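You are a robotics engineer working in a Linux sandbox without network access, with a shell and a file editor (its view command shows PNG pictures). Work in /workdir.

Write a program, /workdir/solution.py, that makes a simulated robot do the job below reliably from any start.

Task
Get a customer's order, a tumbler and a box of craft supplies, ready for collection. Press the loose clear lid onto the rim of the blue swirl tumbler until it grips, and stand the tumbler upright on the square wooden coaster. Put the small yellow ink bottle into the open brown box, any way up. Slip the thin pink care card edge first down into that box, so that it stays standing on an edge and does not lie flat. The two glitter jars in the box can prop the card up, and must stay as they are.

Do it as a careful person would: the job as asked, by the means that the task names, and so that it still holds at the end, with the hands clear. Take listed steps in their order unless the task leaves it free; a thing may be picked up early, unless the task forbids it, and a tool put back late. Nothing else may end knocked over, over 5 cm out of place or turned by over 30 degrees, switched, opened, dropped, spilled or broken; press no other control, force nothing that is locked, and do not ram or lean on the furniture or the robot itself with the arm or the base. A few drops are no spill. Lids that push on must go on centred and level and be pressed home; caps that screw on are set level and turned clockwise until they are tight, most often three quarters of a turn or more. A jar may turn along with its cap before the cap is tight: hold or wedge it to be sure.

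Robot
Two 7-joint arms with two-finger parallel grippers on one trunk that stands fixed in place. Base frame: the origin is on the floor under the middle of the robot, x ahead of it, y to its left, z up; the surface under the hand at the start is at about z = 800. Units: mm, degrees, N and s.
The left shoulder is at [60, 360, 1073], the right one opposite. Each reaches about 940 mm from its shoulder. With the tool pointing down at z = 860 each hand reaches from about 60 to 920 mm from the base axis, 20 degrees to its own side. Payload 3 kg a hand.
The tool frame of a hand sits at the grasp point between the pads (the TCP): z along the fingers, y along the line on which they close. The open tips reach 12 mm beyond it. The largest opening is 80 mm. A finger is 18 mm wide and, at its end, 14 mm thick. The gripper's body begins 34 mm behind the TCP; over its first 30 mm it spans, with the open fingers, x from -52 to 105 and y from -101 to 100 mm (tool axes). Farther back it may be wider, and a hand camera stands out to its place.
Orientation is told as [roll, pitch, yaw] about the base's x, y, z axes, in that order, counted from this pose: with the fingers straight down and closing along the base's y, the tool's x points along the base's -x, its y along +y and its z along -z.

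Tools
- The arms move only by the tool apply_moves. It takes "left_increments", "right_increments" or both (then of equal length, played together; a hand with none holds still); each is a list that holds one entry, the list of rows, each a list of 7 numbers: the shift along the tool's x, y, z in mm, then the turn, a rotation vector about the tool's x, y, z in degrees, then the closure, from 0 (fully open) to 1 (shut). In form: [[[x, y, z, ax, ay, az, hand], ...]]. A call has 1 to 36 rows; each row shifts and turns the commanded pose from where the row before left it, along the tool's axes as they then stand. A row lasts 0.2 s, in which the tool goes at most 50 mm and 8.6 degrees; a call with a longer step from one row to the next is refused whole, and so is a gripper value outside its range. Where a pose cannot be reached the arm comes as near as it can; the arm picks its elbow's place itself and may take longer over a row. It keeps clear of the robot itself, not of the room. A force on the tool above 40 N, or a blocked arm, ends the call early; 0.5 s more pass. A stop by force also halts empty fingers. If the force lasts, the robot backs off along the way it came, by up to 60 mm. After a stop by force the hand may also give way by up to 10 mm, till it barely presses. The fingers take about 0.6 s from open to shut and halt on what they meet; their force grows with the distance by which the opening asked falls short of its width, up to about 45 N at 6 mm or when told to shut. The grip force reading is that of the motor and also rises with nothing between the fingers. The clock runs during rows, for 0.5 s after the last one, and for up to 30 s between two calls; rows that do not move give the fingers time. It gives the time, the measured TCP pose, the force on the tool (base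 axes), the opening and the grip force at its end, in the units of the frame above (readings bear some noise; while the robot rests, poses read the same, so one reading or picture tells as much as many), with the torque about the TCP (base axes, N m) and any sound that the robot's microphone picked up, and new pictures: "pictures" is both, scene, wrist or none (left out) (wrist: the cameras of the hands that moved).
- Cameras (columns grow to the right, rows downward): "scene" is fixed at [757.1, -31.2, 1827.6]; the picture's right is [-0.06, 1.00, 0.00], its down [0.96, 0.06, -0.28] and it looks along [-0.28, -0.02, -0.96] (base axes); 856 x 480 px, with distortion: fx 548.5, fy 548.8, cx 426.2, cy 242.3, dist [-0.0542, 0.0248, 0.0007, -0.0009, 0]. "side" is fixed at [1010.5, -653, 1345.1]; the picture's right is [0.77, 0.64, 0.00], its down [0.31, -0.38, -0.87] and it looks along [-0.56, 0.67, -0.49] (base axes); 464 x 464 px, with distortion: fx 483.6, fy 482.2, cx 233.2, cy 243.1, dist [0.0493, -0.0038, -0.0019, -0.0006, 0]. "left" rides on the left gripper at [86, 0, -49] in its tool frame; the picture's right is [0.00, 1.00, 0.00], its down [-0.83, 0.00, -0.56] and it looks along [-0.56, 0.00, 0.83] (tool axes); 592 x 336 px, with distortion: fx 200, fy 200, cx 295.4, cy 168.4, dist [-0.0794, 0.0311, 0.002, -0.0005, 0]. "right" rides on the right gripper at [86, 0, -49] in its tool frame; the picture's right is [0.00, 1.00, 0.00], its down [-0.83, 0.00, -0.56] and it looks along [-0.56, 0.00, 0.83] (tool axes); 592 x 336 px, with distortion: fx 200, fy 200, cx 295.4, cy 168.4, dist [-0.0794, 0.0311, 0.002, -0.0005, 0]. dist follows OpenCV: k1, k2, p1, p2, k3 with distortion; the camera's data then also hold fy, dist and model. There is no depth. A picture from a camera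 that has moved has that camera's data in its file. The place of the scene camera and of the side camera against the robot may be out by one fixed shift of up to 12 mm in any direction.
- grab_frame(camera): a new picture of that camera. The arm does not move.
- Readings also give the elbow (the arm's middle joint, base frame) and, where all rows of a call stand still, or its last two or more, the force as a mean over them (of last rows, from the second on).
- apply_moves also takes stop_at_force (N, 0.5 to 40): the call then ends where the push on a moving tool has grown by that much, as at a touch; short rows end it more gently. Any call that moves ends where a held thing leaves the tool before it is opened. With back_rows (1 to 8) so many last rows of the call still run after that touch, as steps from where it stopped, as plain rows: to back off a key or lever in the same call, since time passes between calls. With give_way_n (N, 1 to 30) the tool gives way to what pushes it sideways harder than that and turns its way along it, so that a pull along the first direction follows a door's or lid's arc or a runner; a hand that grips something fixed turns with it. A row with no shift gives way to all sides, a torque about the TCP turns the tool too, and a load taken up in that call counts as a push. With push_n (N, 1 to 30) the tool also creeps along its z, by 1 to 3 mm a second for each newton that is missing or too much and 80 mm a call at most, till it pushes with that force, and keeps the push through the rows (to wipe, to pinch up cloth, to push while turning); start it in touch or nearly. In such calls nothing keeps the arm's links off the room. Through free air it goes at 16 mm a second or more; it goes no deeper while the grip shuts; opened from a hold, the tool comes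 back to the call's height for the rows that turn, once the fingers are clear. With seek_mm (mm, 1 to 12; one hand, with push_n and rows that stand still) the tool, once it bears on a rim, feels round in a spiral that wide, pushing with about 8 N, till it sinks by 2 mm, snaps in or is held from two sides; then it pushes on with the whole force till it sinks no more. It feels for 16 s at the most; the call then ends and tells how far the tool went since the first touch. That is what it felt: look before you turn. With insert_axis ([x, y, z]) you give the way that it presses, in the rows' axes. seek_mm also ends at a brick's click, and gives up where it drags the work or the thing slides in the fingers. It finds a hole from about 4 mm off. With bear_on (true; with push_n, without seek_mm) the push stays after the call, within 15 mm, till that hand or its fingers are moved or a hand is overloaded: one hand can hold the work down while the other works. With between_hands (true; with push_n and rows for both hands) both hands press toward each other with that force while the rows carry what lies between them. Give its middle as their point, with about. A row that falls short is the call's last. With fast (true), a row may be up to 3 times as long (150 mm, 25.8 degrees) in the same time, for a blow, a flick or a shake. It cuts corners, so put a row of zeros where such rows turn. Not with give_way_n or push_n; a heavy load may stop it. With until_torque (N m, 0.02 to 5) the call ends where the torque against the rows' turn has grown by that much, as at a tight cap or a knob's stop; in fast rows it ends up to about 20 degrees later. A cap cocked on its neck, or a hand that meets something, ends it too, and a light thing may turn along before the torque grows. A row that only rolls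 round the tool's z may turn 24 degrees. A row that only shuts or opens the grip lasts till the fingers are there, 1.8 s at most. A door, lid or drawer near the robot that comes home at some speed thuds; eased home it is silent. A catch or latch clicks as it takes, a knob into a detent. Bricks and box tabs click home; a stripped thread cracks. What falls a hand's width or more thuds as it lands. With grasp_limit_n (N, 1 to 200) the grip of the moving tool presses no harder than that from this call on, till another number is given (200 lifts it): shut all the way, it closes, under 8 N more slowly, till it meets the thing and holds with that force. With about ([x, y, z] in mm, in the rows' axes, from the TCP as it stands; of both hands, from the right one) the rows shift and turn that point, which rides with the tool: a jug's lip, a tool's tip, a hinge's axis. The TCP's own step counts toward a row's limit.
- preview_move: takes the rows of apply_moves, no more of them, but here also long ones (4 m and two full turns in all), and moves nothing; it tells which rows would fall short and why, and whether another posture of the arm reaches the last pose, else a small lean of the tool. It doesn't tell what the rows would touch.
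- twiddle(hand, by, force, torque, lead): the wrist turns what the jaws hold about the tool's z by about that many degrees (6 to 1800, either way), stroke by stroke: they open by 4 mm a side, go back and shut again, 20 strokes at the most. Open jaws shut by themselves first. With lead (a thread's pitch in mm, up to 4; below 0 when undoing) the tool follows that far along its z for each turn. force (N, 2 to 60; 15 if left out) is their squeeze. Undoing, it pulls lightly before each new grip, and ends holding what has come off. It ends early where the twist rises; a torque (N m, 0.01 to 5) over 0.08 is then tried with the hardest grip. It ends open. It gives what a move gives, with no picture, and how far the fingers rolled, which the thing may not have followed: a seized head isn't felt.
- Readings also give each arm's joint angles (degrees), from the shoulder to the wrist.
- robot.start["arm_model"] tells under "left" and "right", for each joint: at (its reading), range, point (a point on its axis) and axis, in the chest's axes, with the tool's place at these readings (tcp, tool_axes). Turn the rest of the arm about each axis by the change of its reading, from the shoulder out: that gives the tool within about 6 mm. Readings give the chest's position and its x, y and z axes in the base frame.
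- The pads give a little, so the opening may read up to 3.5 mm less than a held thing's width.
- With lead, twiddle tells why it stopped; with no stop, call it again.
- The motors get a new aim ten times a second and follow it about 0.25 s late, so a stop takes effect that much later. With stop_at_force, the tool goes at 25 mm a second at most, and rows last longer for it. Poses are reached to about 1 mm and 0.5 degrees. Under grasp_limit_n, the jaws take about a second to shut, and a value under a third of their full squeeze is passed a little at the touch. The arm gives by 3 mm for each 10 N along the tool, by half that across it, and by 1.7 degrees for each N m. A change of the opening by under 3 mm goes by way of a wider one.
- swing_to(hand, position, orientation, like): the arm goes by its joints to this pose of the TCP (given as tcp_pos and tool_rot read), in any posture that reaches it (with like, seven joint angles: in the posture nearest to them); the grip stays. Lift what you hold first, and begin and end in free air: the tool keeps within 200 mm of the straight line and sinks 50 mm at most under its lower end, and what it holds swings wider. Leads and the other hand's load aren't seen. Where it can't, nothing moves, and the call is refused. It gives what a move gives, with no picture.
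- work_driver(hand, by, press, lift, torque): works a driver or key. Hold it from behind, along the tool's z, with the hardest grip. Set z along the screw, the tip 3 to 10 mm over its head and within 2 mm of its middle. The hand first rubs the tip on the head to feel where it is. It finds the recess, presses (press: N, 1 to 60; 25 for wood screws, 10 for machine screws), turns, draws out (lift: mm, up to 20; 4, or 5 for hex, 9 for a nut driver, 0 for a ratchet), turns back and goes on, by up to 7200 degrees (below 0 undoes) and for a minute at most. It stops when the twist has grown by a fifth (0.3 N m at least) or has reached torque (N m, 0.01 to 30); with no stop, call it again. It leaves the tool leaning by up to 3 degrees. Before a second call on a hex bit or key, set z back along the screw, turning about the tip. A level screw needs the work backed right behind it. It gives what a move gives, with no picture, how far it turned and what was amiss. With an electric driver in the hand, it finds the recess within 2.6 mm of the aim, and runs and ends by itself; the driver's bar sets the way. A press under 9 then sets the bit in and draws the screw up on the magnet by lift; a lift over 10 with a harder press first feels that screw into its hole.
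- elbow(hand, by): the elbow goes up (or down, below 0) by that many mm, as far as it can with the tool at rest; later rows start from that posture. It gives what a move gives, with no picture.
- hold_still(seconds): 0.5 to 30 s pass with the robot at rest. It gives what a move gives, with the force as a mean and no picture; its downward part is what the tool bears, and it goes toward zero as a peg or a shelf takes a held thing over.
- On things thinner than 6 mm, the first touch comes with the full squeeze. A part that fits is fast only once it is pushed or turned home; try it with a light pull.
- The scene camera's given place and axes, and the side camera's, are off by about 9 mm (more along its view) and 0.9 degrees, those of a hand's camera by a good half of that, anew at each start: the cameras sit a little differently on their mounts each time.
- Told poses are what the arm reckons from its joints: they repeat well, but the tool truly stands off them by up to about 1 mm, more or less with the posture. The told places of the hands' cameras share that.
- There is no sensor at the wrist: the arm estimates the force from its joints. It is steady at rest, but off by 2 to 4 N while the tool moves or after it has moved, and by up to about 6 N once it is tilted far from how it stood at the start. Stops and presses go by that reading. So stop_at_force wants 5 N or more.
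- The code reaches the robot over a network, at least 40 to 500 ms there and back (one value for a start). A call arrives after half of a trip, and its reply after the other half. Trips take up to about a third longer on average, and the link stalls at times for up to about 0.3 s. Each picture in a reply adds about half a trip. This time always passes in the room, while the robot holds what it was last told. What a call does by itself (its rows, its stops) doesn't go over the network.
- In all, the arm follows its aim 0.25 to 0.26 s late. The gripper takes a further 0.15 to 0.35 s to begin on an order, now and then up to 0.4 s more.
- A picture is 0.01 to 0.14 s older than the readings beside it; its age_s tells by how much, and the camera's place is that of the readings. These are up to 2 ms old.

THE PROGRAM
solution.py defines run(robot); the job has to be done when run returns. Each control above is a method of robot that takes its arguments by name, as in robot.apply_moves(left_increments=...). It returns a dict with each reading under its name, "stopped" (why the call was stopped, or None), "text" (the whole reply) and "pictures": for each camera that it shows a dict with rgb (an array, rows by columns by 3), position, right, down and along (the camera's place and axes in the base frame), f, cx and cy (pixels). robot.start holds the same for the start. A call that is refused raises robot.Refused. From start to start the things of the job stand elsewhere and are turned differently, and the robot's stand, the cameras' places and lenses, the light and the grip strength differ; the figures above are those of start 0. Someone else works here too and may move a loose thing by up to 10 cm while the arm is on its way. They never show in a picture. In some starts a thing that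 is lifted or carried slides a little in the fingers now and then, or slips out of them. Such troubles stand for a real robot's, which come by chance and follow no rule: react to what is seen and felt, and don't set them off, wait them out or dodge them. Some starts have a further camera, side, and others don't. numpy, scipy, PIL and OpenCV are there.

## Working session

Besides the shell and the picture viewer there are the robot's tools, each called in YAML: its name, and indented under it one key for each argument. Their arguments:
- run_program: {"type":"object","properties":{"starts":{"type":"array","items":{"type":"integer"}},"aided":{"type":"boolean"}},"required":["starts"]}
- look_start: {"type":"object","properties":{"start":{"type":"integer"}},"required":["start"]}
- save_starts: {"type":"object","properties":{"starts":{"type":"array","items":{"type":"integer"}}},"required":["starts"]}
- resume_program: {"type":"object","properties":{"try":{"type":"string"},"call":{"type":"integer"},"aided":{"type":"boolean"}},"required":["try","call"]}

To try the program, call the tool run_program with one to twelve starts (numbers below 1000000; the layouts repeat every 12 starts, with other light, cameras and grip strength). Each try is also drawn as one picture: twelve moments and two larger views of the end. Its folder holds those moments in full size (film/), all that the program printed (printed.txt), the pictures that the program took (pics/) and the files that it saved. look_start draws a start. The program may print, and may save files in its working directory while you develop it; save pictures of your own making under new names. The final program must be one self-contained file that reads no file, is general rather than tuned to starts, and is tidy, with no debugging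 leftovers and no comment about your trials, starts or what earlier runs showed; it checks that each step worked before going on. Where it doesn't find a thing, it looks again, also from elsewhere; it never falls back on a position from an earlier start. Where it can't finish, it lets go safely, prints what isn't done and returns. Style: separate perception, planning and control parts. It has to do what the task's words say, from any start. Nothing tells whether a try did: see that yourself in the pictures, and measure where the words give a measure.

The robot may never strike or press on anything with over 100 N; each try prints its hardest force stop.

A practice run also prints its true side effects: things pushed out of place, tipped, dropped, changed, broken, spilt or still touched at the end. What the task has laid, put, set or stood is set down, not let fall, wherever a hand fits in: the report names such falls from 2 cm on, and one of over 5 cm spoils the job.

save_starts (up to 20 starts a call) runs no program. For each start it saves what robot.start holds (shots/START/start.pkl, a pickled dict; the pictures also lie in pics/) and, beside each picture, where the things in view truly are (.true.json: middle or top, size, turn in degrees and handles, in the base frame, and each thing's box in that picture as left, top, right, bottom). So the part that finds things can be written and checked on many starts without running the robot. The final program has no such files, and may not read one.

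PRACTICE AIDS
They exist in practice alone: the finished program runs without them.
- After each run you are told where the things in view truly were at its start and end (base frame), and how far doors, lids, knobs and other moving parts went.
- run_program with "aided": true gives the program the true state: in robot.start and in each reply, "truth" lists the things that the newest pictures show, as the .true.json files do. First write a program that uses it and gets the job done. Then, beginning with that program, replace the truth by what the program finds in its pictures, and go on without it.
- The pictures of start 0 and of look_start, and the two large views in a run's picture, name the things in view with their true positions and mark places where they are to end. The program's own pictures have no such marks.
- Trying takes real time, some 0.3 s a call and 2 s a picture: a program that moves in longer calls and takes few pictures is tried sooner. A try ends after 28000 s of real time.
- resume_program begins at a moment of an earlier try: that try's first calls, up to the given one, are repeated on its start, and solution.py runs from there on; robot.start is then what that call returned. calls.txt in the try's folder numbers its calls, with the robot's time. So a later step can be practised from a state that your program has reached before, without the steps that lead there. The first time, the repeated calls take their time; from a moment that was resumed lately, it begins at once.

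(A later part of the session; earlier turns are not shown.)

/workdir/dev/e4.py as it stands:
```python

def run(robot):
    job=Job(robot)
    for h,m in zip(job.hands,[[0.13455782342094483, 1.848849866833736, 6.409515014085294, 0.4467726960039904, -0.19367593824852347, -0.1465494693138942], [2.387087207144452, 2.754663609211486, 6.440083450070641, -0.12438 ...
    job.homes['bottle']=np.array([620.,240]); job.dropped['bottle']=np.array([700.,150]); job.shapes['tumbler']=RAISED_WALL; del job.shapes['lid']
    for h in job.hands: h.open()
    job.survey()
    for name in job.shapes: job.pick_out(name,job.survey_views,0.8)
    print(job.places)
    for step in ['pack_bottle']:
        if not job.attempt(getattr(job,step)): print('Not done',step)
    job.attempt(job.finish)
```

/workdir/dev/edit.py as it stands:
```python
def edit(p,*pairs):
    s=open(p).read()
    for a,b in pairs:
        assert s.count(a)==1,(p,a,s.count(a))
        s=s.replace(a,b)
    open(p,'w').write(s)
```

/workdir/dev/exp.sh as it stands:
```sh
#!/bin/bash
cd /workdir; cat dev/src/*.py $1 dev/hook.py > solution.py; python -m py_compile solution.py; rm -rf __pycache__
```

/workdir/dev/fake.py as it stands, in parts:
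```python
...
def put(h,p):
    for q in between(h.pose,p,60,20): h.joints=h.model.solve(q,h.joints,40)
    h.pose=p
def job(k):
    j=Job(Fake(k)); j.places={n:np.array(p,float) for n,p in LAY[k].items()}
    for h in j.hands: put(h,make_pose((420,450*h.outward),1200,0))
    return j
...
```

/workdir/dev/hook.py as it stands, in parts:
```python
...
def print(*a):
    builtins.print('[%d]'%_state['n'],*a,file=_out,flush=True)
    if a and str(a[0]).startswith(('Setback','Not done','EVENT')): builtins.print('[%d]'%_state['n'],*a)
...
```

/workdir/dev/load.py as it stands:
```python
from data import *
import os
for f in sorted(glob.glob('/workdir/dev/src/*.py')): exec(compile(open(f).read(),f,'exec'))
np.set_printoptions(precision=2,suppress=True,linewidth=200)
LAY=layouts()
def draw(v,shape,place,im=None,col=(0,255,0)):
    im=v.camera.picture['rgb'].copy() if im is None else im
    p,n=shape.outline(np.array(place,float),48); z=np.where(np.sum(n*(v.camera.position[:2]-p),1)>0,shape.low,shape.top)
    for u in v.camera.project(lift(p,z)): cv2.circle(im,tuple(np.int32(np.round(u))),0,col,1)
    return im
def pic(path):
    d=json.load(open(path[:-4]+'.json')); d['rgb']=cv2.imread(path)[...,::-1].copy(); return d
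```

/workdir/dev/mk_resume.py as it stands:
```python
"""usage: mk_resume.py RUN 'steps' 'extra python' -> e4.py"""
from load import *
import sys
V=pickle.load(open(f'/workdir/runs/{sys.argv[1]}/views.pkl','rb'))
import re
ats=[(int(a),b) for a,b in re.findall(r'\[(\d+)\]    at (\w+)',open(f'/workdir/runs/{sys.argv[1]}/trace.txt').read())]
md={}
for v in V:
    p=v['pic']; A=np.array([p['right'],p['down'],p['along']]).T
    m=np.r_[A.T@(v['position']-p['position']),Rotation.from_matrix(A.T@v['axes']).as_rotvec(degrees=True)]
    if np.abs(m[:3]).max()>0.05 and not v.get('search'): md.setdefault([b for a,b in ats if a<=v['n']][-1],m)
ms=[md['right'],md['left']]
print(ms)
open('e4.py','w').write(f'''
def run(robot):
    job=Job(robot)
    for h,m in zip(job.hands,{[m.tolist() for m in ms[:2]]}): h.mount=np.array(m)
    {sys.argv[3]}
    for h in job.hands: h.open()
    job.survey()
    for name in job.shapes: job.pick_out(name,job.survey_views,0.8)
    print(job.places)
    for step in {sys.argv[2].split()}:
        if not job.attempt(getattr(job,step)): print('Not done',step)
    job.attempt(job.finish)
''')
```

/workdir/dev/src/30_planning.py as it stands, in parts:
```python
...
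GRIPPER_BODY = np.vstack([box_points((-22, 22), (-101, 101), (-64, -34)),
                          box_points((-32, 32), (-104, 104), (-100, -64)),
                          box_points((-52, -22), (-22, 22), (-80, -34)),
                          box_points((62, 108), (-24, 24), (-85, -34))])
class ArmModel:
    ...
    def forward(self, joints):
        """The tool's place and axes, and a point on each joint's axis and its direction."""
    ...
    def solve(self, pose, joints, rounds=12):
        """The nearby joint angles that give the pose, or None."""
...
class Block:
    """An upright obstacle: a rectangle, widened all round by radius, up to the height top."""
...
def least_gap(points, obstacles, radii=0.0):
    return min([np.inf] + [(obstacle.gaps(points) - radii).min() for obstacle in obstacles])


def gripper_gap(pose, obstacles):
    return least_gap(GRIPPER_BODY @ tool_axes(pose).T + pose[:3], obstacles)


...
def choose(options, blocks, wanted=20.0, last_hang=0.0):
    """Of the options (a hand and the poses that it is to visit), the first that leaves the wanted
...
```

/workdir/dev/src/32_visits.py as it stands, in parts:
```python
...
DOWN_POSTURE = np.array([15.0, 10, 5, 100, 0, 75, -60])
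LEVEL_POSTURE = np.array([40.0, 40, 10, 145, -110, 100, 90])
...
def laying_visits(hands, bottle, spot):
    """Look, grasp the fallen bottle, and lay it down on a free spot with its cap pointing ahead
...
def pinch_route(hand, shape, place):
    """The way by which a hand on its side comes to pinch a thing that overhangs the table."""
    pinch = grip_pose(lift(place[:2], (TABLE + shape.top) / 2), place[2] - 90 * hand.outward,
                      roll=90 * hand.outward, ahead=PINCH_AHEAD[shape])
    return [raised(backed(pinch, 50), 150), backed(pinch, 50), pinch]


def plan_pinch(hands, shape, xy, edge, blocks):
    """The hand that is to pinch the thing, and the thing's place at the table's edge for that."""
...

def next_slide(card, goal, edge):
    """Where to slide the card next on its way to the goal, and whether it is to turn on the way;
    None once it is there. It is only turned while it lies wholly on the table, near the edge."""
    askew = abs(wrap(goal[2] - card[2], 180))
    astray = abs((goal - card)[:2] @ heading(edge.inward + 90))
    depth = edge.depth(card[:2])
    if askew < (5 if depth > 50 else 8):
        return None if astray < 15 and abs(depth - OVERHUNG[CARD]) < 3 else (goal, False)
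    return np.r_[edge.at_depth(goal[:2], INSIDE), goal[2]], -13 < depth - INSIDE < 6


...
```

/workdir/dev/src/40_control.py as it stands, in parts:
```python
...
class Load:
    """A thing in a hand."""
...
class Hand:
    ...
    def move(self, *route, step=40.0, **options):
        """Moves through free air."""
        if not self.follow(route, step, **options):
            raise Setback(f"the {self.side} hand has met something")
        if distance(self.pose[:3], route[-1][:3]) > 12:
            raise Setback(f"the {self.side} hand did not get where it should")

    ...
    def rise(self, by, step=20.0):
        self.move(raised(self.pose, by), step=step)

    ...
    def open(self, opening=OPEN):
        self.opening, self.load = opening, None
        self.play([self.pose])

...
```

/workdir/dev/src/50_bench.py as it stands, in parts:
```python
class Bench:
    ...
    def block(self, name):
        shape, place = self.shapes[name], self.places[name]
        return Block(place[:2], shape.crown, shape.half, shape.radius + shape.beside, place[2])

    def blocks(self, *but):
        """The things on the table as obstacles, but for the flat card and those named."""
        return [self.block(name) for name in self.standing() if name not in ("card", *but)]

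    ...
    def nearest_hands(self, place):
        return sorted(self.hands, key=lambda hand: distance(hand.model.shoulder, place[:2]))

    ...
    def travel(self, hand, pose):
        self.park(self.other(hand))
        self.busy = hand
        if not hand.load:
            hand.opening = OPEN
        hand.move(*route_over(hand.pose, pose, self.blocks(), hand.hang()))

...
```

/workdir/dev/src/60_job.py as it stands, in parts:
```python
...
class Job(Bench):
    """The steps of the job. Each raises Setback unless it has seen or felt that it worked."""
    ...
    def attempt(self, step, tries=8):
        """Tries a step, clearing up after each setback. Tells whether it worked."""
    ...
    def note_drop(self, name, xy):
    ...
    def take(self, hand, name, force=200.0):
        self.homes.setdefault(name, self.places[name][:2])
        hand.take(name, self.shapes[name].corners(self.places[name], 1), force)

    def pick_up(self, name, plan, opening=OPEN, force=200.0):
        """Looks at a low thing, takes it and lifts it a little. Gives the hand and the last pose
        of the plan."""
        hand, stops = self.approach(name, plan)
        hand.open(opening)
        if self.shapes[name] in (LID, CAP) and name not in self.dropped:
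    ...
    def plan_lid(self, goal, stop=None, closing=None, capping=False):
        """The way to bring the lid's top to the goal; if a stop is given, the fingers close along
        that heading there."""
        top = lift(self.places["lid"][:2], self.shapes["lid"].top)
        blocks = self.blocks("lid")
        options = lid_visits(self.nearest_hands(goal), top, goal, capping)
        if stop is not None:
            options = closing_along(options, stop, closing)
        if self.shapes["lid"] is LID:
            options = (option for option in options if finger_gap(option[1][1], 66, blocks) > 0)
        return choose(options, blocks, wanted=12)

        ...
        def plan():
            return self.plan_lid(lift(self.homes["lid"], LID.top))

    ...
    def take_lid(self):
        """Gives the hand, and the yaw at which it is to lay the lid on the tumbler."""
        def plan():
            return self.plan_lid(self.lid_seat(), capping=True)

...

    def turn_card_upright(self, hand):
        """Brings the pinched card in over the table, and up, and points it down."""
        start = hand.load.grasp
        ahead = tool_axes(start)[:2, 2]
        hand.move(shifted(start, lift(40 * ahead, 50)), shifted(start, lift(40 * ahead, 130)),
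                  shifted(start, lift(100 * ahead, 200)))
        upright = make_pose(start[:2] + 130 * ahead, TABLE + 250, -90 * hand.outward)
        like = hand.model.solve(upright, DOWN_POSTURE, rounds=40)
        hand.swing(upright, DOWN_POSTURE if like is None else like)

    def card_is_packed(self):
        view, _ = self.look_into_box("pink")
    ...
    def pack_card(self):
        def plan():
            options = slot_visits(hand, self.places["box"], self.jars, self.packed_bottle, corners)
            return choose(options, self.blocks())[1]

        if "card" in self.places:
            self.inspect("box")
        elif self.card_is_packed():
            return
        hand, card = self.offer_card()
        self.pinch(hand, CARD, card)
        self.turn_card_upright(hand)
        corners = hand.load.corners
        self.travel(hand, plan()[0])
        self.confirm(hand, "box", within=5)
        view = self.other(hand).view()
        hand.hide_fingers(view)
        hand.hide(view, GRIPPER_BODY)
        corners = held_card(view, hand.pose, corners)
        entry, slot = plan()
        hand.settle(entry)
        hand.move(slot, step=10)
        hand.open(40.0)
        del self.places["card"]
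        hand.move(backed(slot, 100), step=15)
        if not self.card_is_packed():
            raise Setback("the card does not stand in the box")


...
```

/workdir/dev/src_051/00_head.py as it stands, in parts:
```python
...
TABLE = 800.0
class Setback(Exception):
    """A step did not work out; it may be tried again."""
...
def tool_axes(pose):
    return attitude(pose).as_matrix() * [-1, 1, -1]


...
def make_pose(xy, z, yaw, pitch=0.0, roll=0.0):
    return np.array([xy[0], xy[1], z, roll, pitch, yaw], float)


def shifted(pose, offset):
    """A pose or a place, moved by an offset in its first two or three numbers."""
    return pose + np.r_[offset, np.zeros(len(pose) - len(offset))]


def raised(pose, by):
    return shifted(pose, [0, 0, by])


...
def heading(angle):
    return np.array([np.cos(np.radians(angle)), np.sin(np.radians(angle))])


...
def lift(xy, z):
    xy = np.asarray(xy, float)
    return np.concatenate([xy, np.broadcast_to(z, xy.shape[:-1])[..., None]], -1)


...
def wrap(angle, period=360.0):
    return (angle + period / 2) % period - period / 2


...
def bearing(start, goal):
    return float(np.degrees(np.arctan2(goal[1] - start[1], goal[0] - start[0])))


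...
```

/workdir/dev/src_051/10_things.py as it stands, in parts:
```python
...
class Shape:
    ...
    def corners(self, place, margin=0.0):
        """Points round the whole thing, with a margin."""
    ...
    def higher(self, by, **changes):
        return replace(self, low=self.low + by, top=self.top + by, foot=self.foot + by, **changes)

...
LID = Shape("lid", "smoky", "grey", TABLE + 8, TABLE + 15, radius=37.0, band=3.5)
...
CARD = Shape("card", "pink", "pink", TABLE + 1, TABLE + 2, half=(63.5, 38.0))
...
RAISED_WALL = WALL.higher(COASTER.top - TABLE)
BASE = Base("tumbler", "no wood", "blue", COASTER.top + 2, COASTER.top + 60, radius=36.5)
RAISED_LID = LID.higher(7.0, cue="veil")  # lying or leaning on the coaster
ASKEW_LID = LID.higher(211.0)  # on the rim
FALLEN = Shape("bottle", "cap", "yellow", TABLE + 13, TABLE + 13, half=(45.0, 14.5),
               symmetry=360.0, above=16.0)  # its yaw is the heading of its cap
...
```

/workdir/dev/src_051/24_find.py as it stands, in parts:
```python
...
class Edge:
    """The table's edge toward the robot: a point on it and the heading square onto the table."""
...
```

```bash
cd /workdir/dev && cat > ed1.py <<'EOF'
from edit import edit
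edit('src/32_visits.py',
('''def next_slide(''','''def plan_card_turn(hand, blocks):
    """The way by which the pinched card goes well in over the table; the pose, pointing down, into
    which the hand then swings; and the posture for that."""
    start, model = hand.load.grasp, hand.model
    ahead, bulk = tool_axes(start)[:2, 2], np.vstack([GRIPPER_BODY, hand.load.corners])
    plans = []
    for far, up in itertools.product((150, 100, 60), (220, 280)):
        route = [shifted(start, lift(by * ahead, z)) for by, z in ((40, 50), (40, 130), (far, up))]
        upright = make_pose(start[:2] + (far + 25) * ahead, TABLE + up + 50, -90 * hand.outward)
        first = model.solve(route[-1], hand.joints, rounds=40)
        last = model.solve(upright, DOWN_POSTURE, rounds=40)
        if first is not None and last is not None:
            swing = [model.forward(joints) for joints in np.linspace(first, last, 11)]
            room = min(least_gap(bulk @ tool.T + tcp, blocks) for tcp, tool, _, _ in swing)
            plans.append((min(room, 30), route, upright, last))
    if not plans:
        raise Setback("no way to turn the card upright was found")
    return max(plans, key=lambda plan: plan[0])[1:]


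def next_slide('''))
edit('src/60_job.py',
('''    def turn_card_upright(self, hand):
        """Brings the pinched card in over the table, and up, and points it down."""
        start = hand.load.grasp
        ahead = tool_axes(start)[:2, 2]
        hand.move(shifted(start, lift(40 * ahead, 50)), shifted(start, lift(40 * ahead, 130)),
                  shifted(start, lift(100 * ahead, 200)))
        upright = make_pose(start[:2] + 130 * ahead, TABLE + 250, -90 * hand.outward)
        like = hand.model.solve(upright, DOWN_POSTURE, rounds=40)
        hand.swing(upright, DOWN_POSTURE if like is None else like)

''',''),
('''        self.turn_card_upright(hand)
''','''        route, upright, posture = plan_card_turn(hand, self.blocks())
        print("card turn", route[-1] - hand.load.grasp)  # DBG
        hand.move(*route)
        hand.swing(upright, posture)
'''))
EOF
python ed1.py; cat > t_swing2.py <<'EOF'
from fake import *
for k in range(12):
    j=job(k); j.places.pop('lid'); j.places['tumbler']=j.places['coaster']*[1,1,0]; j.shapes['tumbler']=RAISED_WALL; j.places.pop('bottle')
    ex=LAY[k]['box'][0]-250; edge=Edge(np.array([ex,0.0]),0.0); xy=j.places['card'][:2]
    h,place=plan_pinch(j.nearest_hands(xy),CARD,xy,edge,j.blocks())
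    r=pinch_route(h,CARD,place); h.joints=h.model.solve(r[0],LEVEL_POSTURE,40); h.pose=r[0]; put(h,r[1]); put(h,r[2])
    h.load=Load('card',h.pose,(CARD.corners(place)-h.pose[:3])@tool_axes(h.pose))
    route,up,q=plan_card_turn(h,j.blocks()); print(k,(route[-1]-h.pose)[:3],q.round())
EOF
python t_swing2.py; cat > t_botmap2.py <<'EOF'
from fake import *
from multiprocessing import Pool
def test(a):
  k,seed=a; rng=np.random.default_rng(seed)
  j=job(k); box=j.places['box']; home=j.places['bottle'][:2].copy(); j.shapes['bottle']=FALLEN
  j.shapes['tumbler']=RAISED_WALL; j.places['tumbler']=j.places['coaster'].copy(); j.places.pop('lid')
  hidden=[Block(box[:2]+(199,183),TABLE+139,(61,168)),Block(box[:2]+(200,-16),TABLE+133,(38,108)),Block(box[:2]+(65,420),TABLE+66,(0,0),31)]
  while True:
    off=rng.normal((0,170),(70,60)); b=np.r_[box[:2]+off,rng.uniform(-180,180)]
    pts=b[:2]+np.linspace(-45,35,9)[:,None]*heading(b[2])
    if least_gap(lift(pts,TABLE),hidden+[j.block('box')])>14.5: break
  j.places['bottle']=b; log=''
  for t in range(6):
    try: h,st=choose(laying_visits(j.nearest_hands(home),b,home),j.blocks('bottle'),wanted=12)
    except Setback: log+=' NOWAY'; break
    log+=' %s%d/%d'%(h.side[0],wrap(st[1][5]-b[2],180),st[1][4])
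    if gripper_gap(st[1],hidden)>0: log+=' ok'; break
    j.dead_ends.append(st[1])
  return k,off.round(),round(b[2]),log
if __name__=='__main__':
  with Pool(2) as p:
    R=list(p.imap(test,[(s%12,s) for s in range(96)]))
  import collections
  print(collections.Counter(r[3] for r in R if r[3].count('/')==1 and 'ok' in r[3]))
  for r in R:
    if not(r[3].count('/')==1 and 'ok' in r[3]): print(*r)
EOF
OMP_NUM_THREADS=1 timeout 500 python t_botmap2.py
```

```text
0 [ 56.38 -20.52 220.  ] [ 17.  -0.   7. 119.   0.  61. -66.]
1 [132.44  70.42 220.  ] [ 11. -10.   2. 130.   0.  60. -78.]
2 [140.95  51.3  220.  ] [ 11.   0.   3. 118.  -0.  61. -76.]
3 [140.95  51.3  220.  ] [ 15.   4.   6. 114.  -0.  62. -69.]
4 [140.95  51.3  220.  ] [ 13.   2.   5. 116.  -0.  62. -71.]
5 [132.44  70.42 220.  ] [  9.  -2.   1. 121.  -0.  61. -79.]
6 [132.44  70.42 220.  ] [  9.  -2.   1. 122.  -0.  61. -80.]
7 [132.44  70.42 220.  ] [  6.   5.  -0. 112.   0.  63. -84.]
8 [132.44  70.42 220.  ] [  8.  -3.  -0. 122.  -0.  61. -82.]
9 [132.44  70.42 220.  ] [ 12.  -9.   3. 130.   0.  60. -76.]
10 [140.95  51.3  220.  ] [ 15.   3.   6. 114.  -0.  62. -70.]
11 [140.95  51.3  220.  ] [ 15.   4.   6. 114.  -0.  62. -69.]
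Counter({' l0/0 ok': 44, ' l-90/35 ok': 8, ' l-90/-20 ok': 7, ' l-90/0 ok': 5, ' l25/0 ok': 4, ' l-25/0 ok': 2, ' l-90/20 ok': 1})
6 [ 74. 277.] -47  l0/0 l25/0 ok
10 [ 59. 221.] -27  l-25/0 l-90/0 l0/0 ok
1 [128. -15.] 112  NOWAY
5 [ 77. 190.] 21  l0/0 l-90/-20 l25/0 NOWAY
11 [ 39. 183.] -134  l0/0 l25/0 NOWAY
3 [ 88. 217.] -136  l0/0 l25/0 l-25/0 l-90/-20 NOWAY
8 [ 64. 215.] -44  l-25/0 l-90/0 l0/0 ok
1 [ 46. 227.] -18  l-90/0 l-25/0 ok
2 [ 61. 197.] -1  l-90/0 NOWAY
8 [ 80. 219.] 129  l0/0 l-25/0 NOWAY
9 [ 59. 161.] 101  NOWAY
3 [ 88. 151.] -102  l0/0 l-25/0 NOWAY
5 [ 41. 174.] -114  l25/0 l0/0 l-25/0 NOWAY
7 [101.  95.] 91  NOWAY
9 [ 23. 198.] 123  l-90/35 l0/0 ok
1 [ 83. 215.] -152  l0/0 l25/0 l-25/0 l-90/20 NOWAY
3 [ 50. 309.] -109  l0/0 l25/0 l-25/0 l-90/0 NOWAY
9 [ 50. 190.] 131  l-90/35 NOWAY
8 [-84.  99.] -99  NOWAY
9 [ 40. 217.] 148  l-90/35 NOWAY
1 [ 30. 187.] -116  l0/0 l25/0 l-24/0 ok
5 [ 21. 226.] 144  l-25/0 l-90/20 l0/0 ok
9 [ 44. 205.] -160  l25/0 l0/0 ok
10 [ 71. 201.] 80  l0/0 l-25/0 NOWAY
11 [ 60. 185.] 105  l0/0 l-90/20 NOWAY
```

```bash
cd /workdir && sed -i 's/plans.append((min(room, 30)/plans.append((min(room, 20)/' dev/src/32_visits.py; for p in "023_start41 135" "025_start50 126" "036_start66 145" "042_start106 150" "049_start120 145" "042_start111 236" "052_start2007 191" "052_start2010 362"; do set -- $p; echo == $1 $(grep -m1 -o "see box brown 888.0 (array(\[[^]]*" runs/$1/trace.txt); awk -F'[][]' -v a=$(($2-2)) -v b=$(($2+1)) '$2>=a && $2<=b' runs/$1/trace.txt | grep -E "true (bottle|card)|stopped" | cut -c1-130; done
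```

```text
== 023_start41
[134]       true bottle [620. 290. 862.   0.   0.]  in left [-0.3 -0.3 21.4] w 21.4
[135]       true bottle [669.  15. 817.  -5.  91.] 
[135]        apply_moves stopped: stopped in row 11 (left hand): the held thing left the tool; the commanded pose is now the measu
[135] EVENT None stopped in row 11 (left hand): the held thing left the tool; the commanded pose is now the measured one
== 025_start50
[125]       true bottle [620. 240. 863.   0.   1.]  in left [ 0.2 -0.6 21.2] w 21.6
[126]       true bottle [710. 254. 814. -93.  91.] 
[126]        apply_moves stopped: stopped in row 7 (left hand): the held thing left the tool; the commanded pose is now the measur
[126] EVENT None stopped in row 7 (left hand): the held thing left the tool; the commanded pose is now the measured one
== 036_start66 see box brown 888.0 (array([699.4, -0.4, -90.3
[144]       true bottle [620. 240. 863.   0.   0.]  in left [-0.1 -0.1 20.4] w 21.8
[145]       true bottle [ 499.  233.  816. -104.   91.] 
[145]        apply_moves stopped: stopped in row 8 (left hand): the held thing left the tool; the commanded pose is now the measur
[145] EVENT thud stopped in row 8 (left hand): the held thing left the tool; the commanded pose is now the measured one
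== 042_start106 see box brown 888.0 (array([699.7, 50.5, -89.3
[149]       true bottle [619. 291. 843.  -5.   0.]  in left [-0.4 -1.2 41.2] w 15.6
[150]       true bottle [615. 292. 843. -31.   0.] 
[150]        apply_moves stopped: stopped in row 8 (left hand): the held thing left the tool; the commanded pose is now the measur
[150] EVENT None stopped in row 8 (left hand): the held thing left the tool; the commanded pose is now the measured one
== 049_start120 see box brown 888.0 (array([749.5, -0.9, 90.3
[144]       true bottle [670. 240. 863.   0.   0.]  in left [-0.5  0.4 21.1] w 21.8
[145]       true bottle [766. 228. 814.  89.  91.] 
[145]        apply_moves stopped: stopped in row 8 (left hand): the held thing left the tool; the commanded pose is now the measur
[145] EVENT thud, thud stopped in row 8 (left hand): the held thing left the tool; the commanded pose is now the measured one
== 042_start111 see box brown 888.0 (array([700.3, -50.6, 90.3
[234]       true card [478. 120. 842.  18.   1.]  in left [-1.5  1.2 50.7] w 1.6
[235]       true card [ 543.  141. 1003.   18.    1.]  in left [-0.8  0.8 50.2] w 1.6
[236]       true card [460. 136. 801.   2.   0.] 
[236]        swing_to stopped: stopped (left hand): the held thing left the tool; the commanded pose is now the measured one heard
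[236] EVENT thud stopped (left hand): the held thing left the tool; the commanded pose is now the measured one
== 052_start2007 see box brown 888.0 (array([700.6, -51.3, 90.2
[189]       true card [477. 119. 841.  18.   1.]  in left [-0.2 -0.3 50.4] w 1.8
[190]       true card [ 573.  150. 1002.   18.    1.]  in left [ 0.3 -0.  50.1] w 1.8
[191]       true card [492. 158. 801.   5.   0.] 
[191]        swing_to stopped: stopped (left hand): the held thing left the tool; the commanded pose is now the measured one heard
[191] EVENT thud stopped (left hand): the held thing left the tool; the commanded pose is now the measured one
== 052_start2010 see box brown 888.0 (array([700.9, 0. , 90.3
[360]       true card [ 476.  210.  841. -154.    1.]  in left [-1.8  0.3 49.4] w 1.9
[361]       true card [ 567.  254. 1002. -154.    1.]  in left [-2.1  0.4 49.6] w 1.9
[362]       true card [ 484.  249.  801. -177.    0.] 
[362]        swing_to stopped: stopped (left hand): the held thing left the tool; the commanded pose is now the measured one heard
[362] EVENT thud stopped (left hand): the held thing left the tool; the commanded pose is now the measured one
```

```bash
cd /workdir && cat > dev/e8.py <<'EOF'

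def run(robot):
    job = Job(robot)
    job.attempt(job.look_round)
    hand,yaw=job.take_lid()
    t=job.places['tumbler'][:2]
    p=make_pose(t+heading(bearing(t,job.places['lid']))*80,TABLE+222,yaw)
    job.travel(hand,raised(p,40)); hand.move(p)
    hand.open(); job.note_drop('lid',p[:2]); job.lid_on=False
    hand.rise(60)
    print('EVENT lid',_true['lid'],_true['tumbler'])
    for step in (job.close_tumbler,job.stand_tumbler):
        ok=job.attempt(step)
        print('EVENT done',ok,_true.get('lid'),_true.get('tumbler'))
EOF
dev/exp.sh dev/e8.py
```

```text
(no output)
```

run_program:
  starts: [148,146]
  aided: true

```text
start 148: the program ran to its end; ended at 272 s after 198 calls; force stops 0; side effects: none; picture: runs/066_start148/film.png
truly, at the start (base frame, mm): blue swirl tumbler middle [539.0, -324.0, 908.0], turned -177.0 degrees; wooden coaster middle [654.0, -236.0, 806.0], turned -85.0 degrees; yellow ink bottle middle [620.0, 290.0, 843.0], turned 0.0 degrees; packing box middle [700.0, 50.0, 844.0], turned -90.0 degrees; care card middle [560.0, 140.0, 801.0], turned -66.0 degrees; gift carton top [700.0, 50.0, 804.0], turned -90.0 degrees; lid middle [700.0, 95.0, 887.0], turned -90.0 degrees; lid middle [700.0, 5.0, 887.0], turned -90.0 degrees; ink bottle cap middle [620.0, 290.0, 873.0], turned 0.0 degrees; glitter jar middle [700.0, 95.0, 847.0], turned -90.0 degrees; ink bottle cap middle [761.0, -301.0, 873.0], turned -71.0 degrees; ink bottle cap middle [765.0, -246.0, 873.0], turned -86.0 degrees; glitter jar middle [700.0, 5.0, 847.0], turned -90.0 degrees; ink bottle cap middle [760.0, -358.0, 873.0], turned -70.0 degrees; ink bottle cap middle [763.0, -419.0, 873.0], turned -90.0 degrees; turner arm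 middle [900.0, 145.0, 896.0], turned 90.0 degrees
truly, at the end (base frame, mm): blue swirl tumbler middle [655.0, -239.0, 920.0], turned -176.0 degrees; wooden coaster middle [654.0, -236.0, 806.0], turned -85.0 degrees; yellow ink bottle middle [620.0, 290.0, 843.0], turned 0.0 degrees; packing box middle [700.0, 50.0, 844.0], turned -90.0 degrees; care card middle [560.0, 140.0, 801.0], turned -66.0 degrees; tumbler lid middle [655.0, -239.0, 1030.0], turned -46.0 degrees; ink bottle cap middle [620.0, 290.0, 873.0], turned 0.0 degrees
truly, parts that move: turner switch turns from -12 (shut) to 12 (open) degrees: -12 at the start, -12 to -12 on the way, -12 at the end; drive socket turns from 0 (shut) to 360 (open) degrees: 0 at the start, 0 to 0 on the way, 0 at the end
[71] EVENT thud None
[72] EVENT lid [ 540. -242.  807.  -91.    0.] [ 539. -324.  908. -177.    0.]
[167] EVENT done True [ 539. -324. 1018.  -46.    0.] [ 539. -324.  908. -177.    0.]
[198] EVENT done True [ 655. -239. 1030.  -46.    0.] [ 655. -239.  920. -176.    0.]

start 146: the program ran to its end; ended at 564 s after 360 calls; force stops 0; side effects: none; picture: runs/066_start146/film.png
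truly, at the start (base frame, mm): blue swirl tumbler middle [493.0, -403.0, 908.0], turned 43.0 degrees; wooden coaster middle [544.0, -240.0, 806.0], turned -9.0 degrees; yellow ink bottle middle [620.0, 240.0, 843.0], turned 0.0 degrees; packing box middle [700.0, 0.0, 844.0], turned -90.0 degrees; care card middle [490.0, 187.0, 801.0], turned -97.0 degrees; gift carton top [700.0, 0.0, 804.0], turned -90.0 degrees; lid middle [700.0, 45.0, 887.0], turned -90.0 degrees; ink bottle cap middle [620.0, 240.0, 873.0], turned 0.0 degrees; lid middle [700.0, -45.0, 887.0], turned -90.0 degrees; glitter jar middle [700.0, 45.0, 847.0], turned -90.0 degrees; glitter jar middle [700.0, -45.0, 847.0], turned -90.0 degrees; turner switch middle [900.0, 304.0, 941.0], turned to -12.0 degrees (shut -12.0, open 12.0); turner arm middle [900.0, 95.0, 896.0], turned 90.0 degrees; drive socket middle [900.0, 253.0, 896.0], turned to 0.0 degrees (shut 0.0, open 360.0); black tumbler middle [900.0, -15.0, 895.0], turned 90.0 degrees; tumbler lid middle [540.0, -100.0, 807.0], turned -90.0 degrees
truly, at the end (base frame, mm): blue swirl tumbler middle [544.0, -236.0, 920.0], turned 42.0 degrees; wooden coaster middle [544.0, -236.0, 806.0], turned -12.0 degrees; yellow ink bottle middle [620.0, 240.0, 843.0], turned 0.0 degrees; packing box middle [700.0, 0.0, 844.0], turned -90.0 degrees; care card middle [490.0, 187.0, 801.0], turned -97.0 degrees; tumbler lid middle [518.0, -330.0, 807.0], turned -103.0 degrees; ink bottle cap middle [620.0, 240.0, 873.0], turned 0.0 degrees
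truly, parts that move: turner switch turns from -12 (shut) to 12 (open) degrees: -12 at the start, -12 to -12 on the way, -12 at the end; drive socket turns from 0 (shut) to 360 (open) degrees: 0 at the start, 0 to 0 on the way, 0 at the end
[71] EVENT thud None
[72] EVENT lid [ 515. -323.  807. -110.    0.] [ 493. -404.  908.   42.    0.]
[134] Setback: the left hand did not get hold of the lid.
[161] Setback: the left hand did not get hold of the lid.
[208] Setback: the right hand did not get hold of the lid.
[234] Setback: the right hand did not get hold of the lid.
[256] Setback: the right hand did not get hold of the lid.
[284] Setback: the right hand did not get hold of the lid.
[306] Setback: the right hand did not get hold of the lid.
[327] Setback: the right hand did not get hold of the lid.
[327] EVENT done False [ 518. -330.  807. -103.    0.] [ 540. -101.  908.   42.    0.]
[360] EVENT done True [ 518. -330.  807. -103.    0.] [ 544. -236.  920.   42.    0.]
```

```bash
cd /workdir && awk -F'[][]' '$2>=72 && $2<=236' runs/066_start146/trace.txt | grep -v "see box" | cut -c1-150 | head -90
```

```text
[72]       true lid [ 515. -323.  807. -110.    0.] 
[72] EVENT lid [ 515. -323.  807. -110.    0.] [ 493. -404.  908.   42.    0.]
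[73]    at right [ 701.3   -1.  1048.6    0.2    0.1   -0.2] [ 11.  40.  27.  68. -17.  76.  38.]
[82]    pick lid 3 False true [ 515. -323.  807. -110.    0.]
[83]    at right [ 506.8 -262.6 1100.2    0.2    0.2   -0.1] [-12. -18.  23. 132.   8.  65.   6.]
[85]    pick lid 4 False true [ 515. -323.  807. -110.    0.]
[86]    at right [ 507.2 -383.7 1100.6    0.    -0.2    0. ] [-17. -19.  13. 134.   5.  64.  -7.]
[88]    pick lid 5 False true [ 515. -323.  807. -110.    0.]
[91]    at left [ 430.5  149.6 1101.1   -0.2    0.     0. ] [ -7. -27.  32. 137.  16.  67.  17.]
[93]    pick lid 6 False true [ 515. -323.  807. -110.    0.]
[96]    at right [ 430.  -200.2 1099.1    0.     0.2    0.2] [-10. -31.  30. 141.  16.  68.   9.]
[98]    pick lid 7 False true [ 515. -323.  807. -110.    0.]
[101]    at left [ 600.6  379.9 1099.3    0.1    0.4  -60. ] [ -5.  -2.   3. 117.  -0.  65. -62.]
[103]    pick lid 8 False true [ 515. -323.  807. -110.    0.]
[106]    at right [ 599.9 -420.6 1099.6    0.     0.2   60. ] [-10.  -2.   4. 116.   0.  66. -66.]
[108]    pick lid 9 False true [ 515. -323.  807. -110.    0.]
[111]    at left [ 660.4   99.7 1098.3   -0.3    0.1 -140.1] [  10.   19.   16.   90.   -6.   72. -113.]
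[113]    pick lid 10 False true [ 515. -323.  807. -110.    0.]
[116]    at right [ 659.9 -218.1 1101.1   -0.1    0.1  140.4] [   4.   11.   10.  100.   -2.   69. -126.]
[118]    pick lid 11 False true [ 515. -323.  807. -110.    0.]
[118]    pick lid 11 ('veil', 822.0, array([ 519.8, -319.2,   -0. ])) true [ 515. -323.  807. -110.    0.]
[119]    at right [ 518.9 -319.1 1073.1   -0.4    0.2    0. ] [ -3. -15.   8. 134.   2.  60.   4.]
[121]    see lid veil 822.0 (array([ 514.8, -319.7,   -0. ]), 'q 0.47', 'err', array([-0.2,  3.3]))
[124]    at left [ 509.6 -310.1  956.4   -0.3  -19.9  -59.8] [ 32.  50.  35.  74. -33.  45.  12.]
[126]    see lid veil 822.0 (array([ 514.1, -317. ,   -0. ]), 'q 0.60', 'err', array([-0.9,  6. ]))
[133]       true tumbler [ 492. -408.  908.   43.    0.]  in left [-100.7  -65.2  -45.8] w 0.0
[133]       true lid [ 508. -336.  807. -104.    0.]  in left [-14.6 -15.1  29.7] w 0.0
[134] Setback: the left hand did not get hold of the lid.
[139]    at right [ 701.4   -0.3 1048.5   -0.1   -0.1   -0.3] [ 16.  38.  20.  68. -13.  76.  36.]
[142]    at right [ 514.  -317.2 1071.4    0.    -0.1   -0.3] [ -5. -16.   9. 136.   3.  60.   3.]
[144]    see lid veil 822.0 (array([ 508.9, -334.4,   -0. ]), 'q 0.83', 'err', array([-0.1,  1.6]))
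[147]    at left [ 515.5 -322.1  955.2   -0.1  -19.9 -104.8] [ 35.  57.  32.  58. -13.  57. -47.]
[149]    see lid veil 822.0 (array([ 510.2, -331.3,   -0. ]), 'q 0.86', 'err', array([1.2, 4.7]))
[160]       true tumbler [ 492. -410.  908.   42.    0.]  in left [-113.4    3.4  -41.7] w 0.0
[160]       true lid [ 518. -341.  807. -103.    0.]  in left [-9.6  9.5 27.8] w 0.0
[161] Setback: the left hand did not get hold of the lid.
[166]    at right [ 701.7   -2.2 1043.7   -0.5    0.4   -0.6] [ 16.  39.  21.  68. -14.  76.  36.]
[169]    at right [ 511.6 -332.  1070.6    0.2   -0.2    0.2] [ -9. -17.  12. 136.   4.  60.   0.]
[171]    see lid veil 822.0 (array([ 516.2, -340.4,   -0. ]), 'q 0.83', 'err', array([-1.8,  0.6]))
[174]    at right [ 414.  -402.9 1069.7   -0.1    0.4    0.2] [-11. -34.   4. 152.   2.  63.  -9.]
[176]    see tumbler glaze 1016.0 (array([ 493.2, -409.7,    0. ]), 'q 0.71', 'err', array([1.2, 0.3]))
[181]       true tumbler [ 492. -409.  935.   42.    0.]  in right [ 1.1 -0.2 92.5] w 73.4
[182]       true tumbler [ 540. -101.  932.   42.    0.]  in right [ 1.2 -0.5 92.2] w 73.4
[182]    at right [ 541.4 -100.3 1024.2   -0.1    0.1    0. ] [  3.   3.  25. 122.  -2.  55.  30.]
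[183]       true tumbler [ 540. -100.  909.   42.    0.]  in right [ 1.4  0.2 91.7] w 73.4
[183]        apply_moves stopped: stopped in row 10 (right hand): the force on the tool changed by as much as was asked; the commanded pose now lies o
[189]    at right [ 515.7 -340.4  982.5    0.2    0.1   -0. ] [ -2.  -8.   4. 143.   1.  46.   2.]
[191]    see lid veil 822.0 (array([ 516.5, -340.7,    0. ]), 'q 0.95', 'err', array([-1.5,  0.3]))
[192]    at right [ 516.4 -340.9  957.3    0.2    0.1   -0. ] [ -2.  -6.   4. 144.   1.  42.   2.]
[194]    see lid veil 822.0 (array([ 515.9, -340.5,    0. ]), 'q 0.93', 'err', array([-2.1,  0.5]))
[207]       true lid [ 518. -331.  807. -103.    0.]  in right [-2.   9.7 20.4] w 0.0
[208] Setback: the right hand did not get hold of the lid.
[211]    at right [ 702.1    0.2 1048.5   -0.1    0.    -0.3] [ 19.  38.  15.  68. -10.  75.  34.]
[214]    at right [ 515.8 -340.7  982.6    0.2    0.     0.3] [ -1.  -8.   3. 143.   1.  46.   1.]
[216]    see lid veil 822.0 (array([ 516.8, -331.5,    0. ]), 'q 0.77', 'err', array([-1.2, -0.5]))
[217]    at right [ 516.6 -331.5  958.     0.1    0.    -0.3] [ -0.  -6.   4. 144.   1.  42.   3.]
[219]    see lid veil 822.0 (array([ 516.3, -330.5,    0. ]), 'q 0.78', 'err', array([-1.7,  0.5]))
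[234] Setback: the right hand did not get hold of the lid.
```

```bash
cd /workdir/dev && cat > ed1.py <<'EOF'
from edit import edit
edit('src/10_things.py',
('''RAISED_LID = LID.higher(7.0, cue="veil")  # lying or leaning on the coaster
''','''ABUTTING_LID = replace(LID, cue="veil")  # lying close beside the coaster
RAISED_LID = ABUTTING_LID.higher(7.0)  # lying or leaning on the coaster
'''))
edit('src/60_job.py',
('''        hand.take(name, self.shapes[name].corners(self.places[name], 1), force)
''','''        try:
            hand.take(name, self.shapes[name].corners(self.places[name], 1), force)
        except Setback:
            if self.shapes[name] is RAISED_LID:  # the fingers have shut above it
                self.shapes[name] = ABUTTING_LID
            raise
'''),
('if self.shapes["lid"] is LID:','if self.shapes["lid"] in (LID, ABUTTING_LID):'))
EOF
python ed1.py; python mk_resume.py 066_start146 'close_tumbler stand_tumbler' "job.homes['lid']=np.array([540.,-100]); job.dropped['lid']=np.array([505.,-324])" && cd .. && dev/exp.sh dev/e4.py
```

```text
[array([ 3.27, -3.55, -4.77,  0.03, -0.15,  0.04]), array([ 4.41,  0.63, -2.53, -0.25,  0.43,  0.05])]
```

resume_program:
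  try: "066_start146"
  call: 72
  aided: true

```text
start 146: the program ran to its end; ended at 356 s after 161 calls; force stops 0; side effects: none; picture: runs/067_start146/film.png
truly, at the start (base frame, mm): blue swirl tumbler middle [493.0, -403.0, 908.0], turned 43.0 degrees; wooden coaster middle [544.0, -240.0, 806.0], turned -9.0 degrees; yellow ink bottle middle [620.0, 240.0, 843.0], turned 0.0 degrees; packing box middle [700.0, 0.0, 844.0], turned -90.0 degrees; care card middle [490.0, 187.0, 801.0], turned -97.0 degrees; gift carton top [700.0, 0.0, 804.0], turned -90.0 degrees; lid middle [700.0, 45.0, 887.0], turned -90.0 degrees; ink bottle cap middle [620.0, 240.0, 873.0], turned 0.0 degrees; lid middle [700.0, -45.0, 887.0], turned -90.0 degrees; glitter jar middle [700.0, 45.0, 847.0], turned -90.0 degrees; glitter jar middle [700.0, -45.0, 847.0], turned -90.0 degrees; turner switch middle [900.0, 304.0, 941.0], turned to -12.0 degrees (shut -12.0, open 12.0); turner arm middle [900.0, 95.0, 896.0], turned 90.0 degrees; drive socket middle [900.0, 253.0, 896.0], turned to 0.0 degrees (shut 0.0, open 360.0); black tumbler middle [900.0, -15.0, 895.0], turned 90.0 degrees; tumbler lid middle [540.0, -100.0, 807.0], turned -90.0 degrees
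truly, at the end (base frame, mm): blue swirl tumbler middle [545.0, -236.0, 920.0], turned 42.0 degrees; wooden coaster middle [545.0, -236.0, 806.0], turned -12.0 degrees; yellow ink bottle middle [620.0, 240.0, 843.0], turned 0.0 degrees; packing box middle [700.0, 0.0, 844.0], turned -90.0 degrees; care card middle [490.0, 187.0, 801.0], turned -97.0 degrees; tumbler lid middle [545.0, -236.0, 1030.0], turned -111.0 degrees; ink bottle cap middle [620.0, 240.0, 873.0], turned 0.0 degrees
truly, parts that move: turner switch turns from -12 (shut) to 12 (open) degrees: -12 at the start, -12 to -12 on the way, -12 at the end; drive socket turns from 0 (shut) to 360 (open) degrees: 0 at the start, 0 to 0 on the way, 0 at the end
```

```bash
cd /workdir/dev && python mk_resume.py 066_start146 'close_tumbler stand_tumbler' "job.homes['lid']=np.array([492.,-409]); job.dropped['lid']=np.array([505.,-324])" && sed -i "s/    print(job.places)/    job.shapes['lid']=RAISED_LID; job.places['lid']=np.array([517,-331,0.])/" e4.py && cd .. && dev/exp.sh dev/e4.py
```

```text
[array([ 3.27, -3.55, -4.77,  0.03, -0.15,  0.04]), array([ 4.41,  0.63, -2.53, -0.25,  0.43,  0.05])]
```

resume_program:
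  try: "066_start146"
  call: 211
  aided: true

```text
start 146: the program ran to its end; ended at 542 s after 130 calls; force stops 0; side effects: none; picture: runs/068_start146/film.png
truly, at the start (base frame, mm): blue swirl tumbler middle [493.0, -403.0, 908.0], turned 43.0 degrees; wooden coaster middle [544.0, -240.0, 806.0], turned -9.0 degrees; yellow ink bottle middle [620.0, 240.0, 843.0], turned 0.0 degrees; packing box middle [700.0, 0.0, 844.0], turned -90.0 degrees; care card middle [490.0, 187.0, 801.0], turned -97.0 degrees; gift carton top [700.0, 0.0, 804.0], turned -90.0 degrees; lid middle [700.0, 45.0, 887.0], turned -90.0 degrees; ink bottle cap middle [620.0, 240.0, 873.0], turned 0.0 degrees; lid middle [700.0, -45.0, 887.0], turned -90.0 degrees; glitter jar middle [700.0, 45.0, 847.0], turned -90.0 degrees; glitter jar middle [700.0, -45.0, 847.0], turned -90.0 degrees; turner switch middle [900.0, 304.0, 941.0], turned to -12.0 degrees (shut -12.0, open 12.0); turner arm middle [900.0, 95.0, 896.0], turned 90.0 degrees; drive socket middle [900.0, 253.0, 896.0], turned to 0.0 degrees (shut 0.0, open 360.0); black tumbler middle [900.0, -15.0, 895.0], turned 90.0 degrees; tumbler lid middle [540.0, -100.0, 807.0], turned -90.0 degrees
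truly, at the end (base frame, mm): blue swirl tumbler middle [547.0, -237.0, 920.0], turned 42.0 degrees; wooden coaster middle [544.0, -236.0, 806.0], turned -12.0 degrees; yellow ink bottle middle [620.0, 240.0, 843.0], turned 0.0 degrees; packing box middle [700.0, 0.0, 844.0], turned -90.0 degrees; care card middle [490.0, 187.0, 801.0], turned -97.0 degrees; tumbler lid middle [547.0, -237.0, 1030.0], turned -102.0 degrees; ink bottle cap middle [620.0, 240.0, 873.0], turned 0.0 degrees
truly, parts that move: turner switch turns from -12 (shut) to 12 (open) degrees: -12 at the start, -12 to -12 on the way, -12 at the end; drive socket turns from 0 (shut) to 360 (open) degrees: 0 at the start, 0 to 0 on the way, 0 at the end
[31] Setback: the right hand did not get hold of the lid.
```

```bash
cd /workdir/dev && python mk_resume.py 052_start2004 'close_tumbler stand_tumbler' "pass" && cd .. && dev/exp.sh dev/e4.py
```

```text
[array([ 3.52,  2.38, -3.56,  0.22, -0.18,  0.65]), array([ 0.15, -0.2 , 12.35,  0.42,  0.04, -0.06])]
```

resume_program:
  try: "051_start2004"
  call: 45
  aided: true

```text
start 2004: the program ran to its end; ended at 317 s after 162 calls; force stops 0; side effects: done tumbler is still touched; done tumbler/cap is still touched; picture: runs/069_start2004/film.png
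truly, at the start (base frame, mm): blue swirl tumbler middle [591.0, -220.0, 908.0], turned 148.0 degrees; wooden coaster middle [719.0, -238.0, 806.0], turned -3.0 degrees; yellow ink bottle middle [670.0, 240.0, 843.0], turned 0.0 degrees; packing box middle [750.0, 0.0, 844.0], turned -90.0 degrees; care card middle [620.0, -3.0, 801.0], turned -179.0 degrees; gift carton top [750.0, 0.0, 804.0], turned -90.0 degrees; ink bottle cap middle [670.0, 240.0, 873.0], turned 0.0 degrees; ink bottle cap middle [811.0, -351.0, 873.0], turned -71.0 degrees; ink bottle cap middle [815.0, -296.0, 873.0], turned -86.0 degrees; ink bottle cap middle [811.0, -408.0, 873.0], turned -70.0 degrees; lid middle [750.0, 45.0, 887.0], turned -90.0 degrees; ink bottle cap middle [813.0, -469.0, 873.0], turned -89.0 degrees; teal ink bottle middle [811.0, -351.0, 843.0], turned -71.0 degrees; white ink bottle middle [815.0, -296.0, 843.0], turned -86.0 degrees; blue ink bottle middle [811.0, -408.0, 843.0], turned -70.0 degrees; tumbler lid middle [590.0, -100.0, 807.0], turned -90.0 degrees
truly, at the end (base frame, mm): blue swirl tumbler middle [592.0, -221.0, 978.0], turned 148.0 degrees; wooden coaster middle [719.0, -238.0, 806.0], turned -3.0 degrees; yellow ink bottle middle [670.0, 240.0, 843.0], turned 0.0 degrees; packing box middle [750.0, 0.0, 844.0], turned -90.0 degrees; care card middle [620.0, -3.0, 801.0], turned -179.0 degrees; gift carton top [750.0, 0.0, 804.0], turned -90.0 degrees; tumbler lid middle [592.0, -222.0, 1086.0], turned -93.0 degrees; lid middle [750.0, -45.0, 887.0], turned -90.0 degrees; ink bottle cap middle [815.0, -296.0, 873.0], turned -86.0 degrees; ink bottle cap middle [811.0, -351.0, 873.0], turned -71.0 degrees; glitter jar middle [750.0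, -45.0, 847.0], turned -90.0 degrees; white ink bottle middle [815.0, -296.0, 843.0], turned -86.0 degrees; ink bottle cap middle [811.0, -408.0, 873.0], turned -70.0 degrees; teal ink bottle middle [811.0, -351.0, 843.0], turned -71.0 degrees; lid middle [750.0, 45.0, 887.0], turned -90.0 degrees; blue ink bottle middle [811.0, -408.0, 843.0], turned -70.0 degrees
[43] EVENT None stopped in row 7 (right hand): the held thing left the tool; the commanded pose is now the measured one
[43] Setback: the lid has slipped out of the hand.
[147] EVENT pop None
[147] Setback: the tumbler has slipped out of the hand.
[148] Setback: no way to reach the place was found.
[149] Setback: no way to reach the place was found.
[150] Setback: no way to reach the place was found.
[151] Setback: no way to reach the place was found.
[152] Setback: no way to reach the place was found.
[153] Setback: no way to reach the place was found.
[154] Setback: no way to reach the place was found.
[154] Not done stand_tumbler
[155] Setback: no way to reach the place was found.
[156] Setback: no way to reach the place was found.
[157] Setback: no way to reach the place was found.
[158] Setback: no way to reach the place was found.
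[159] Setback: no way to reach the place was found.
[160] Setback: no way to reach the place was found.
[161] Setback: no way to reach the place was found.
[162] Setback: no way to reach the place was found.
```

```bash
cd /workdir && awk -F'[][]' '($2>=36 && $2<=44) || ($2>=104 && $2<=149)' runs/069_start2004/trace.txt | grep -v "see box" | cut -c1-170 | head -90
```

```text
[40]       true lid [ 588. -101.  808.  -90.    0.]  in right [-0.5 -0.4 10. ] w 73.6
[42]       true lid [ 588. -102.  827.  -90.    0.]  in right [-0.2 -0.2 10.9] w 73.6
[43]       true lid [ 551. -130.  807.  -92.    0.] 
[43]        apply_moves stopped: stopped in row 7 (right hand): the held thing left the tool; the commanded pose is now the measured one heard: None
[43] EVENT None stopped in row 7 (right hand): the held thing left the tool; the commanded pose is now the measured one
[43] Setback: the lid has slipped out of the hand.
[113]       true lid [ 587. -101.  827.  -93.    0.]  in right [ 0.1 -0.4  9.5] w 73.3
[114]       true lid [ 594. -223. 1054.  -94.   13.]  in right [ 0.6 -0.   9.7] w 73.3
[114]    at right [ 590.9 -219.9 1062.7    0.    23.1  135. ] [  3.  -4.  16. 127. -27.  49. -99.]
[116]    refit tumbler [0. 0. 0.] q 0.00 shown 0.00 borne 0.00 err [-0.9 -0.3]
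[117]       true lid [ 594. -223. 1040.  -94.   13.]  in right [ 0.2 -0.6  9.2] w 73.3
[118]       true lid [ 589. -219. 1022.  -93.    0.]  in right [ 0.4 -0.7  9.9] w 73.3
[119]       true lid [ 591. -220. 1022.  -93.    0.]  in right [ 0.5 -0.3  9.3] w 73.3
[119] seat [ 0.   0.6 -0.4  0.   0.2  0.1]
[121]       true lid [ 591. -220. 1020.  -93.    0.]  in right [-0.  -0.5  8.9] w 73.3
[121]        apply_moves stopped: stopped in row 6 (right hand): the force on the tool changed by as much as was asked; the commanded pose now lies on the row's line, as 
[121] seated [ 0.3  0.  -2.7 -0.1  0.3  0.1] []
[122]       true lid [ 591. -220. 1018.  -93.    0.]  in right [-0.4 -0.5 10.9] w 80.0
[124]    at right [ 590.4 -219.6 1071.8    0.     0.   134.7] [   2.    0.   13.  118.   -0.   62. -120.]
[127]        apply_moves stopped: stopped in row 13 (right hand): the force on the tool changed by as much as was asked; the commanded pose now lies on the row's line, as
[127] press height 0.10000000000013642 []
[128]       true lid [ 591. -220. 1016.  -93.    0.]  in right [-0.  -0.4 20.4] w 0.0
[128]        apply_moves stopped: None heard: snap
[128] pressed [ 2.6  0.2 13.2] ['snap']
[130]    at right [ 509.8 -220.6 1071.5    0.2    0.     0. ] [ -3. -14.  19. 133.   5.  60.  13.]
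[132]    see tumbler glaze 1016.0 (array([ 590.7, -221.3,    0. ]), 'q 0.78', 'err', array([-0.3, -1.3]))
[132] tumbler off the coaster's middle 114.5465755071451
[133]    at right [ 701.3 -255.3 1062.6    0.    -0.1    0.2] [-4. 19. 16. 96. -6. 66. 12.]
[135]    see coaster wood 812.0 (array([ 717.4, -239.6,   -2.9]), 'q 1.00', 'err', array([-1.6, -1.6]))
[136]    at right [ 653.5 -230.  1131.4    0.    -0.2    0.1] [-4.  9. 17. 99. -3. 73. 14.]
[138] way free True
[139]    at right [ 511.2 -219.9 1070.9   -0.3    0.3   -0.3] [ -2. -13.  18. 132.   4.  60.  14.]
[141]    see tumbler glaze 1016.0 (array([ 590.7, -221.1,    0. ]), 'q 0.79', 'err', array([-0.3, -1.1]))
[147]       true tumbler [ 591. -221.  936.  148.    0.]  in right [ -1.    0.1 102.5] w 73.0
[147]       true lid [ 591. -221. 1044.  -93.    0.]  in right [-0.6  0.3 -5.5] w 73.0
[147]        apply_moves stopped: None heard: pop
[147] EVENT pop None
[147] Setback: the tumbler has slipped out of the hand.
[148]       true tumbler [ 591. -221.  978.  148.    0.]  in right [ -0.4   0.7 103.1] w 73.0
[148]       true lid [ 592. -222. 1086.  -93.    0.]  in right [-0.9 -0.1 -4.9] w 73.0
[148] Setback: no way to reach the place was found.
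[149] Setback: no way to reach the place was found.
```

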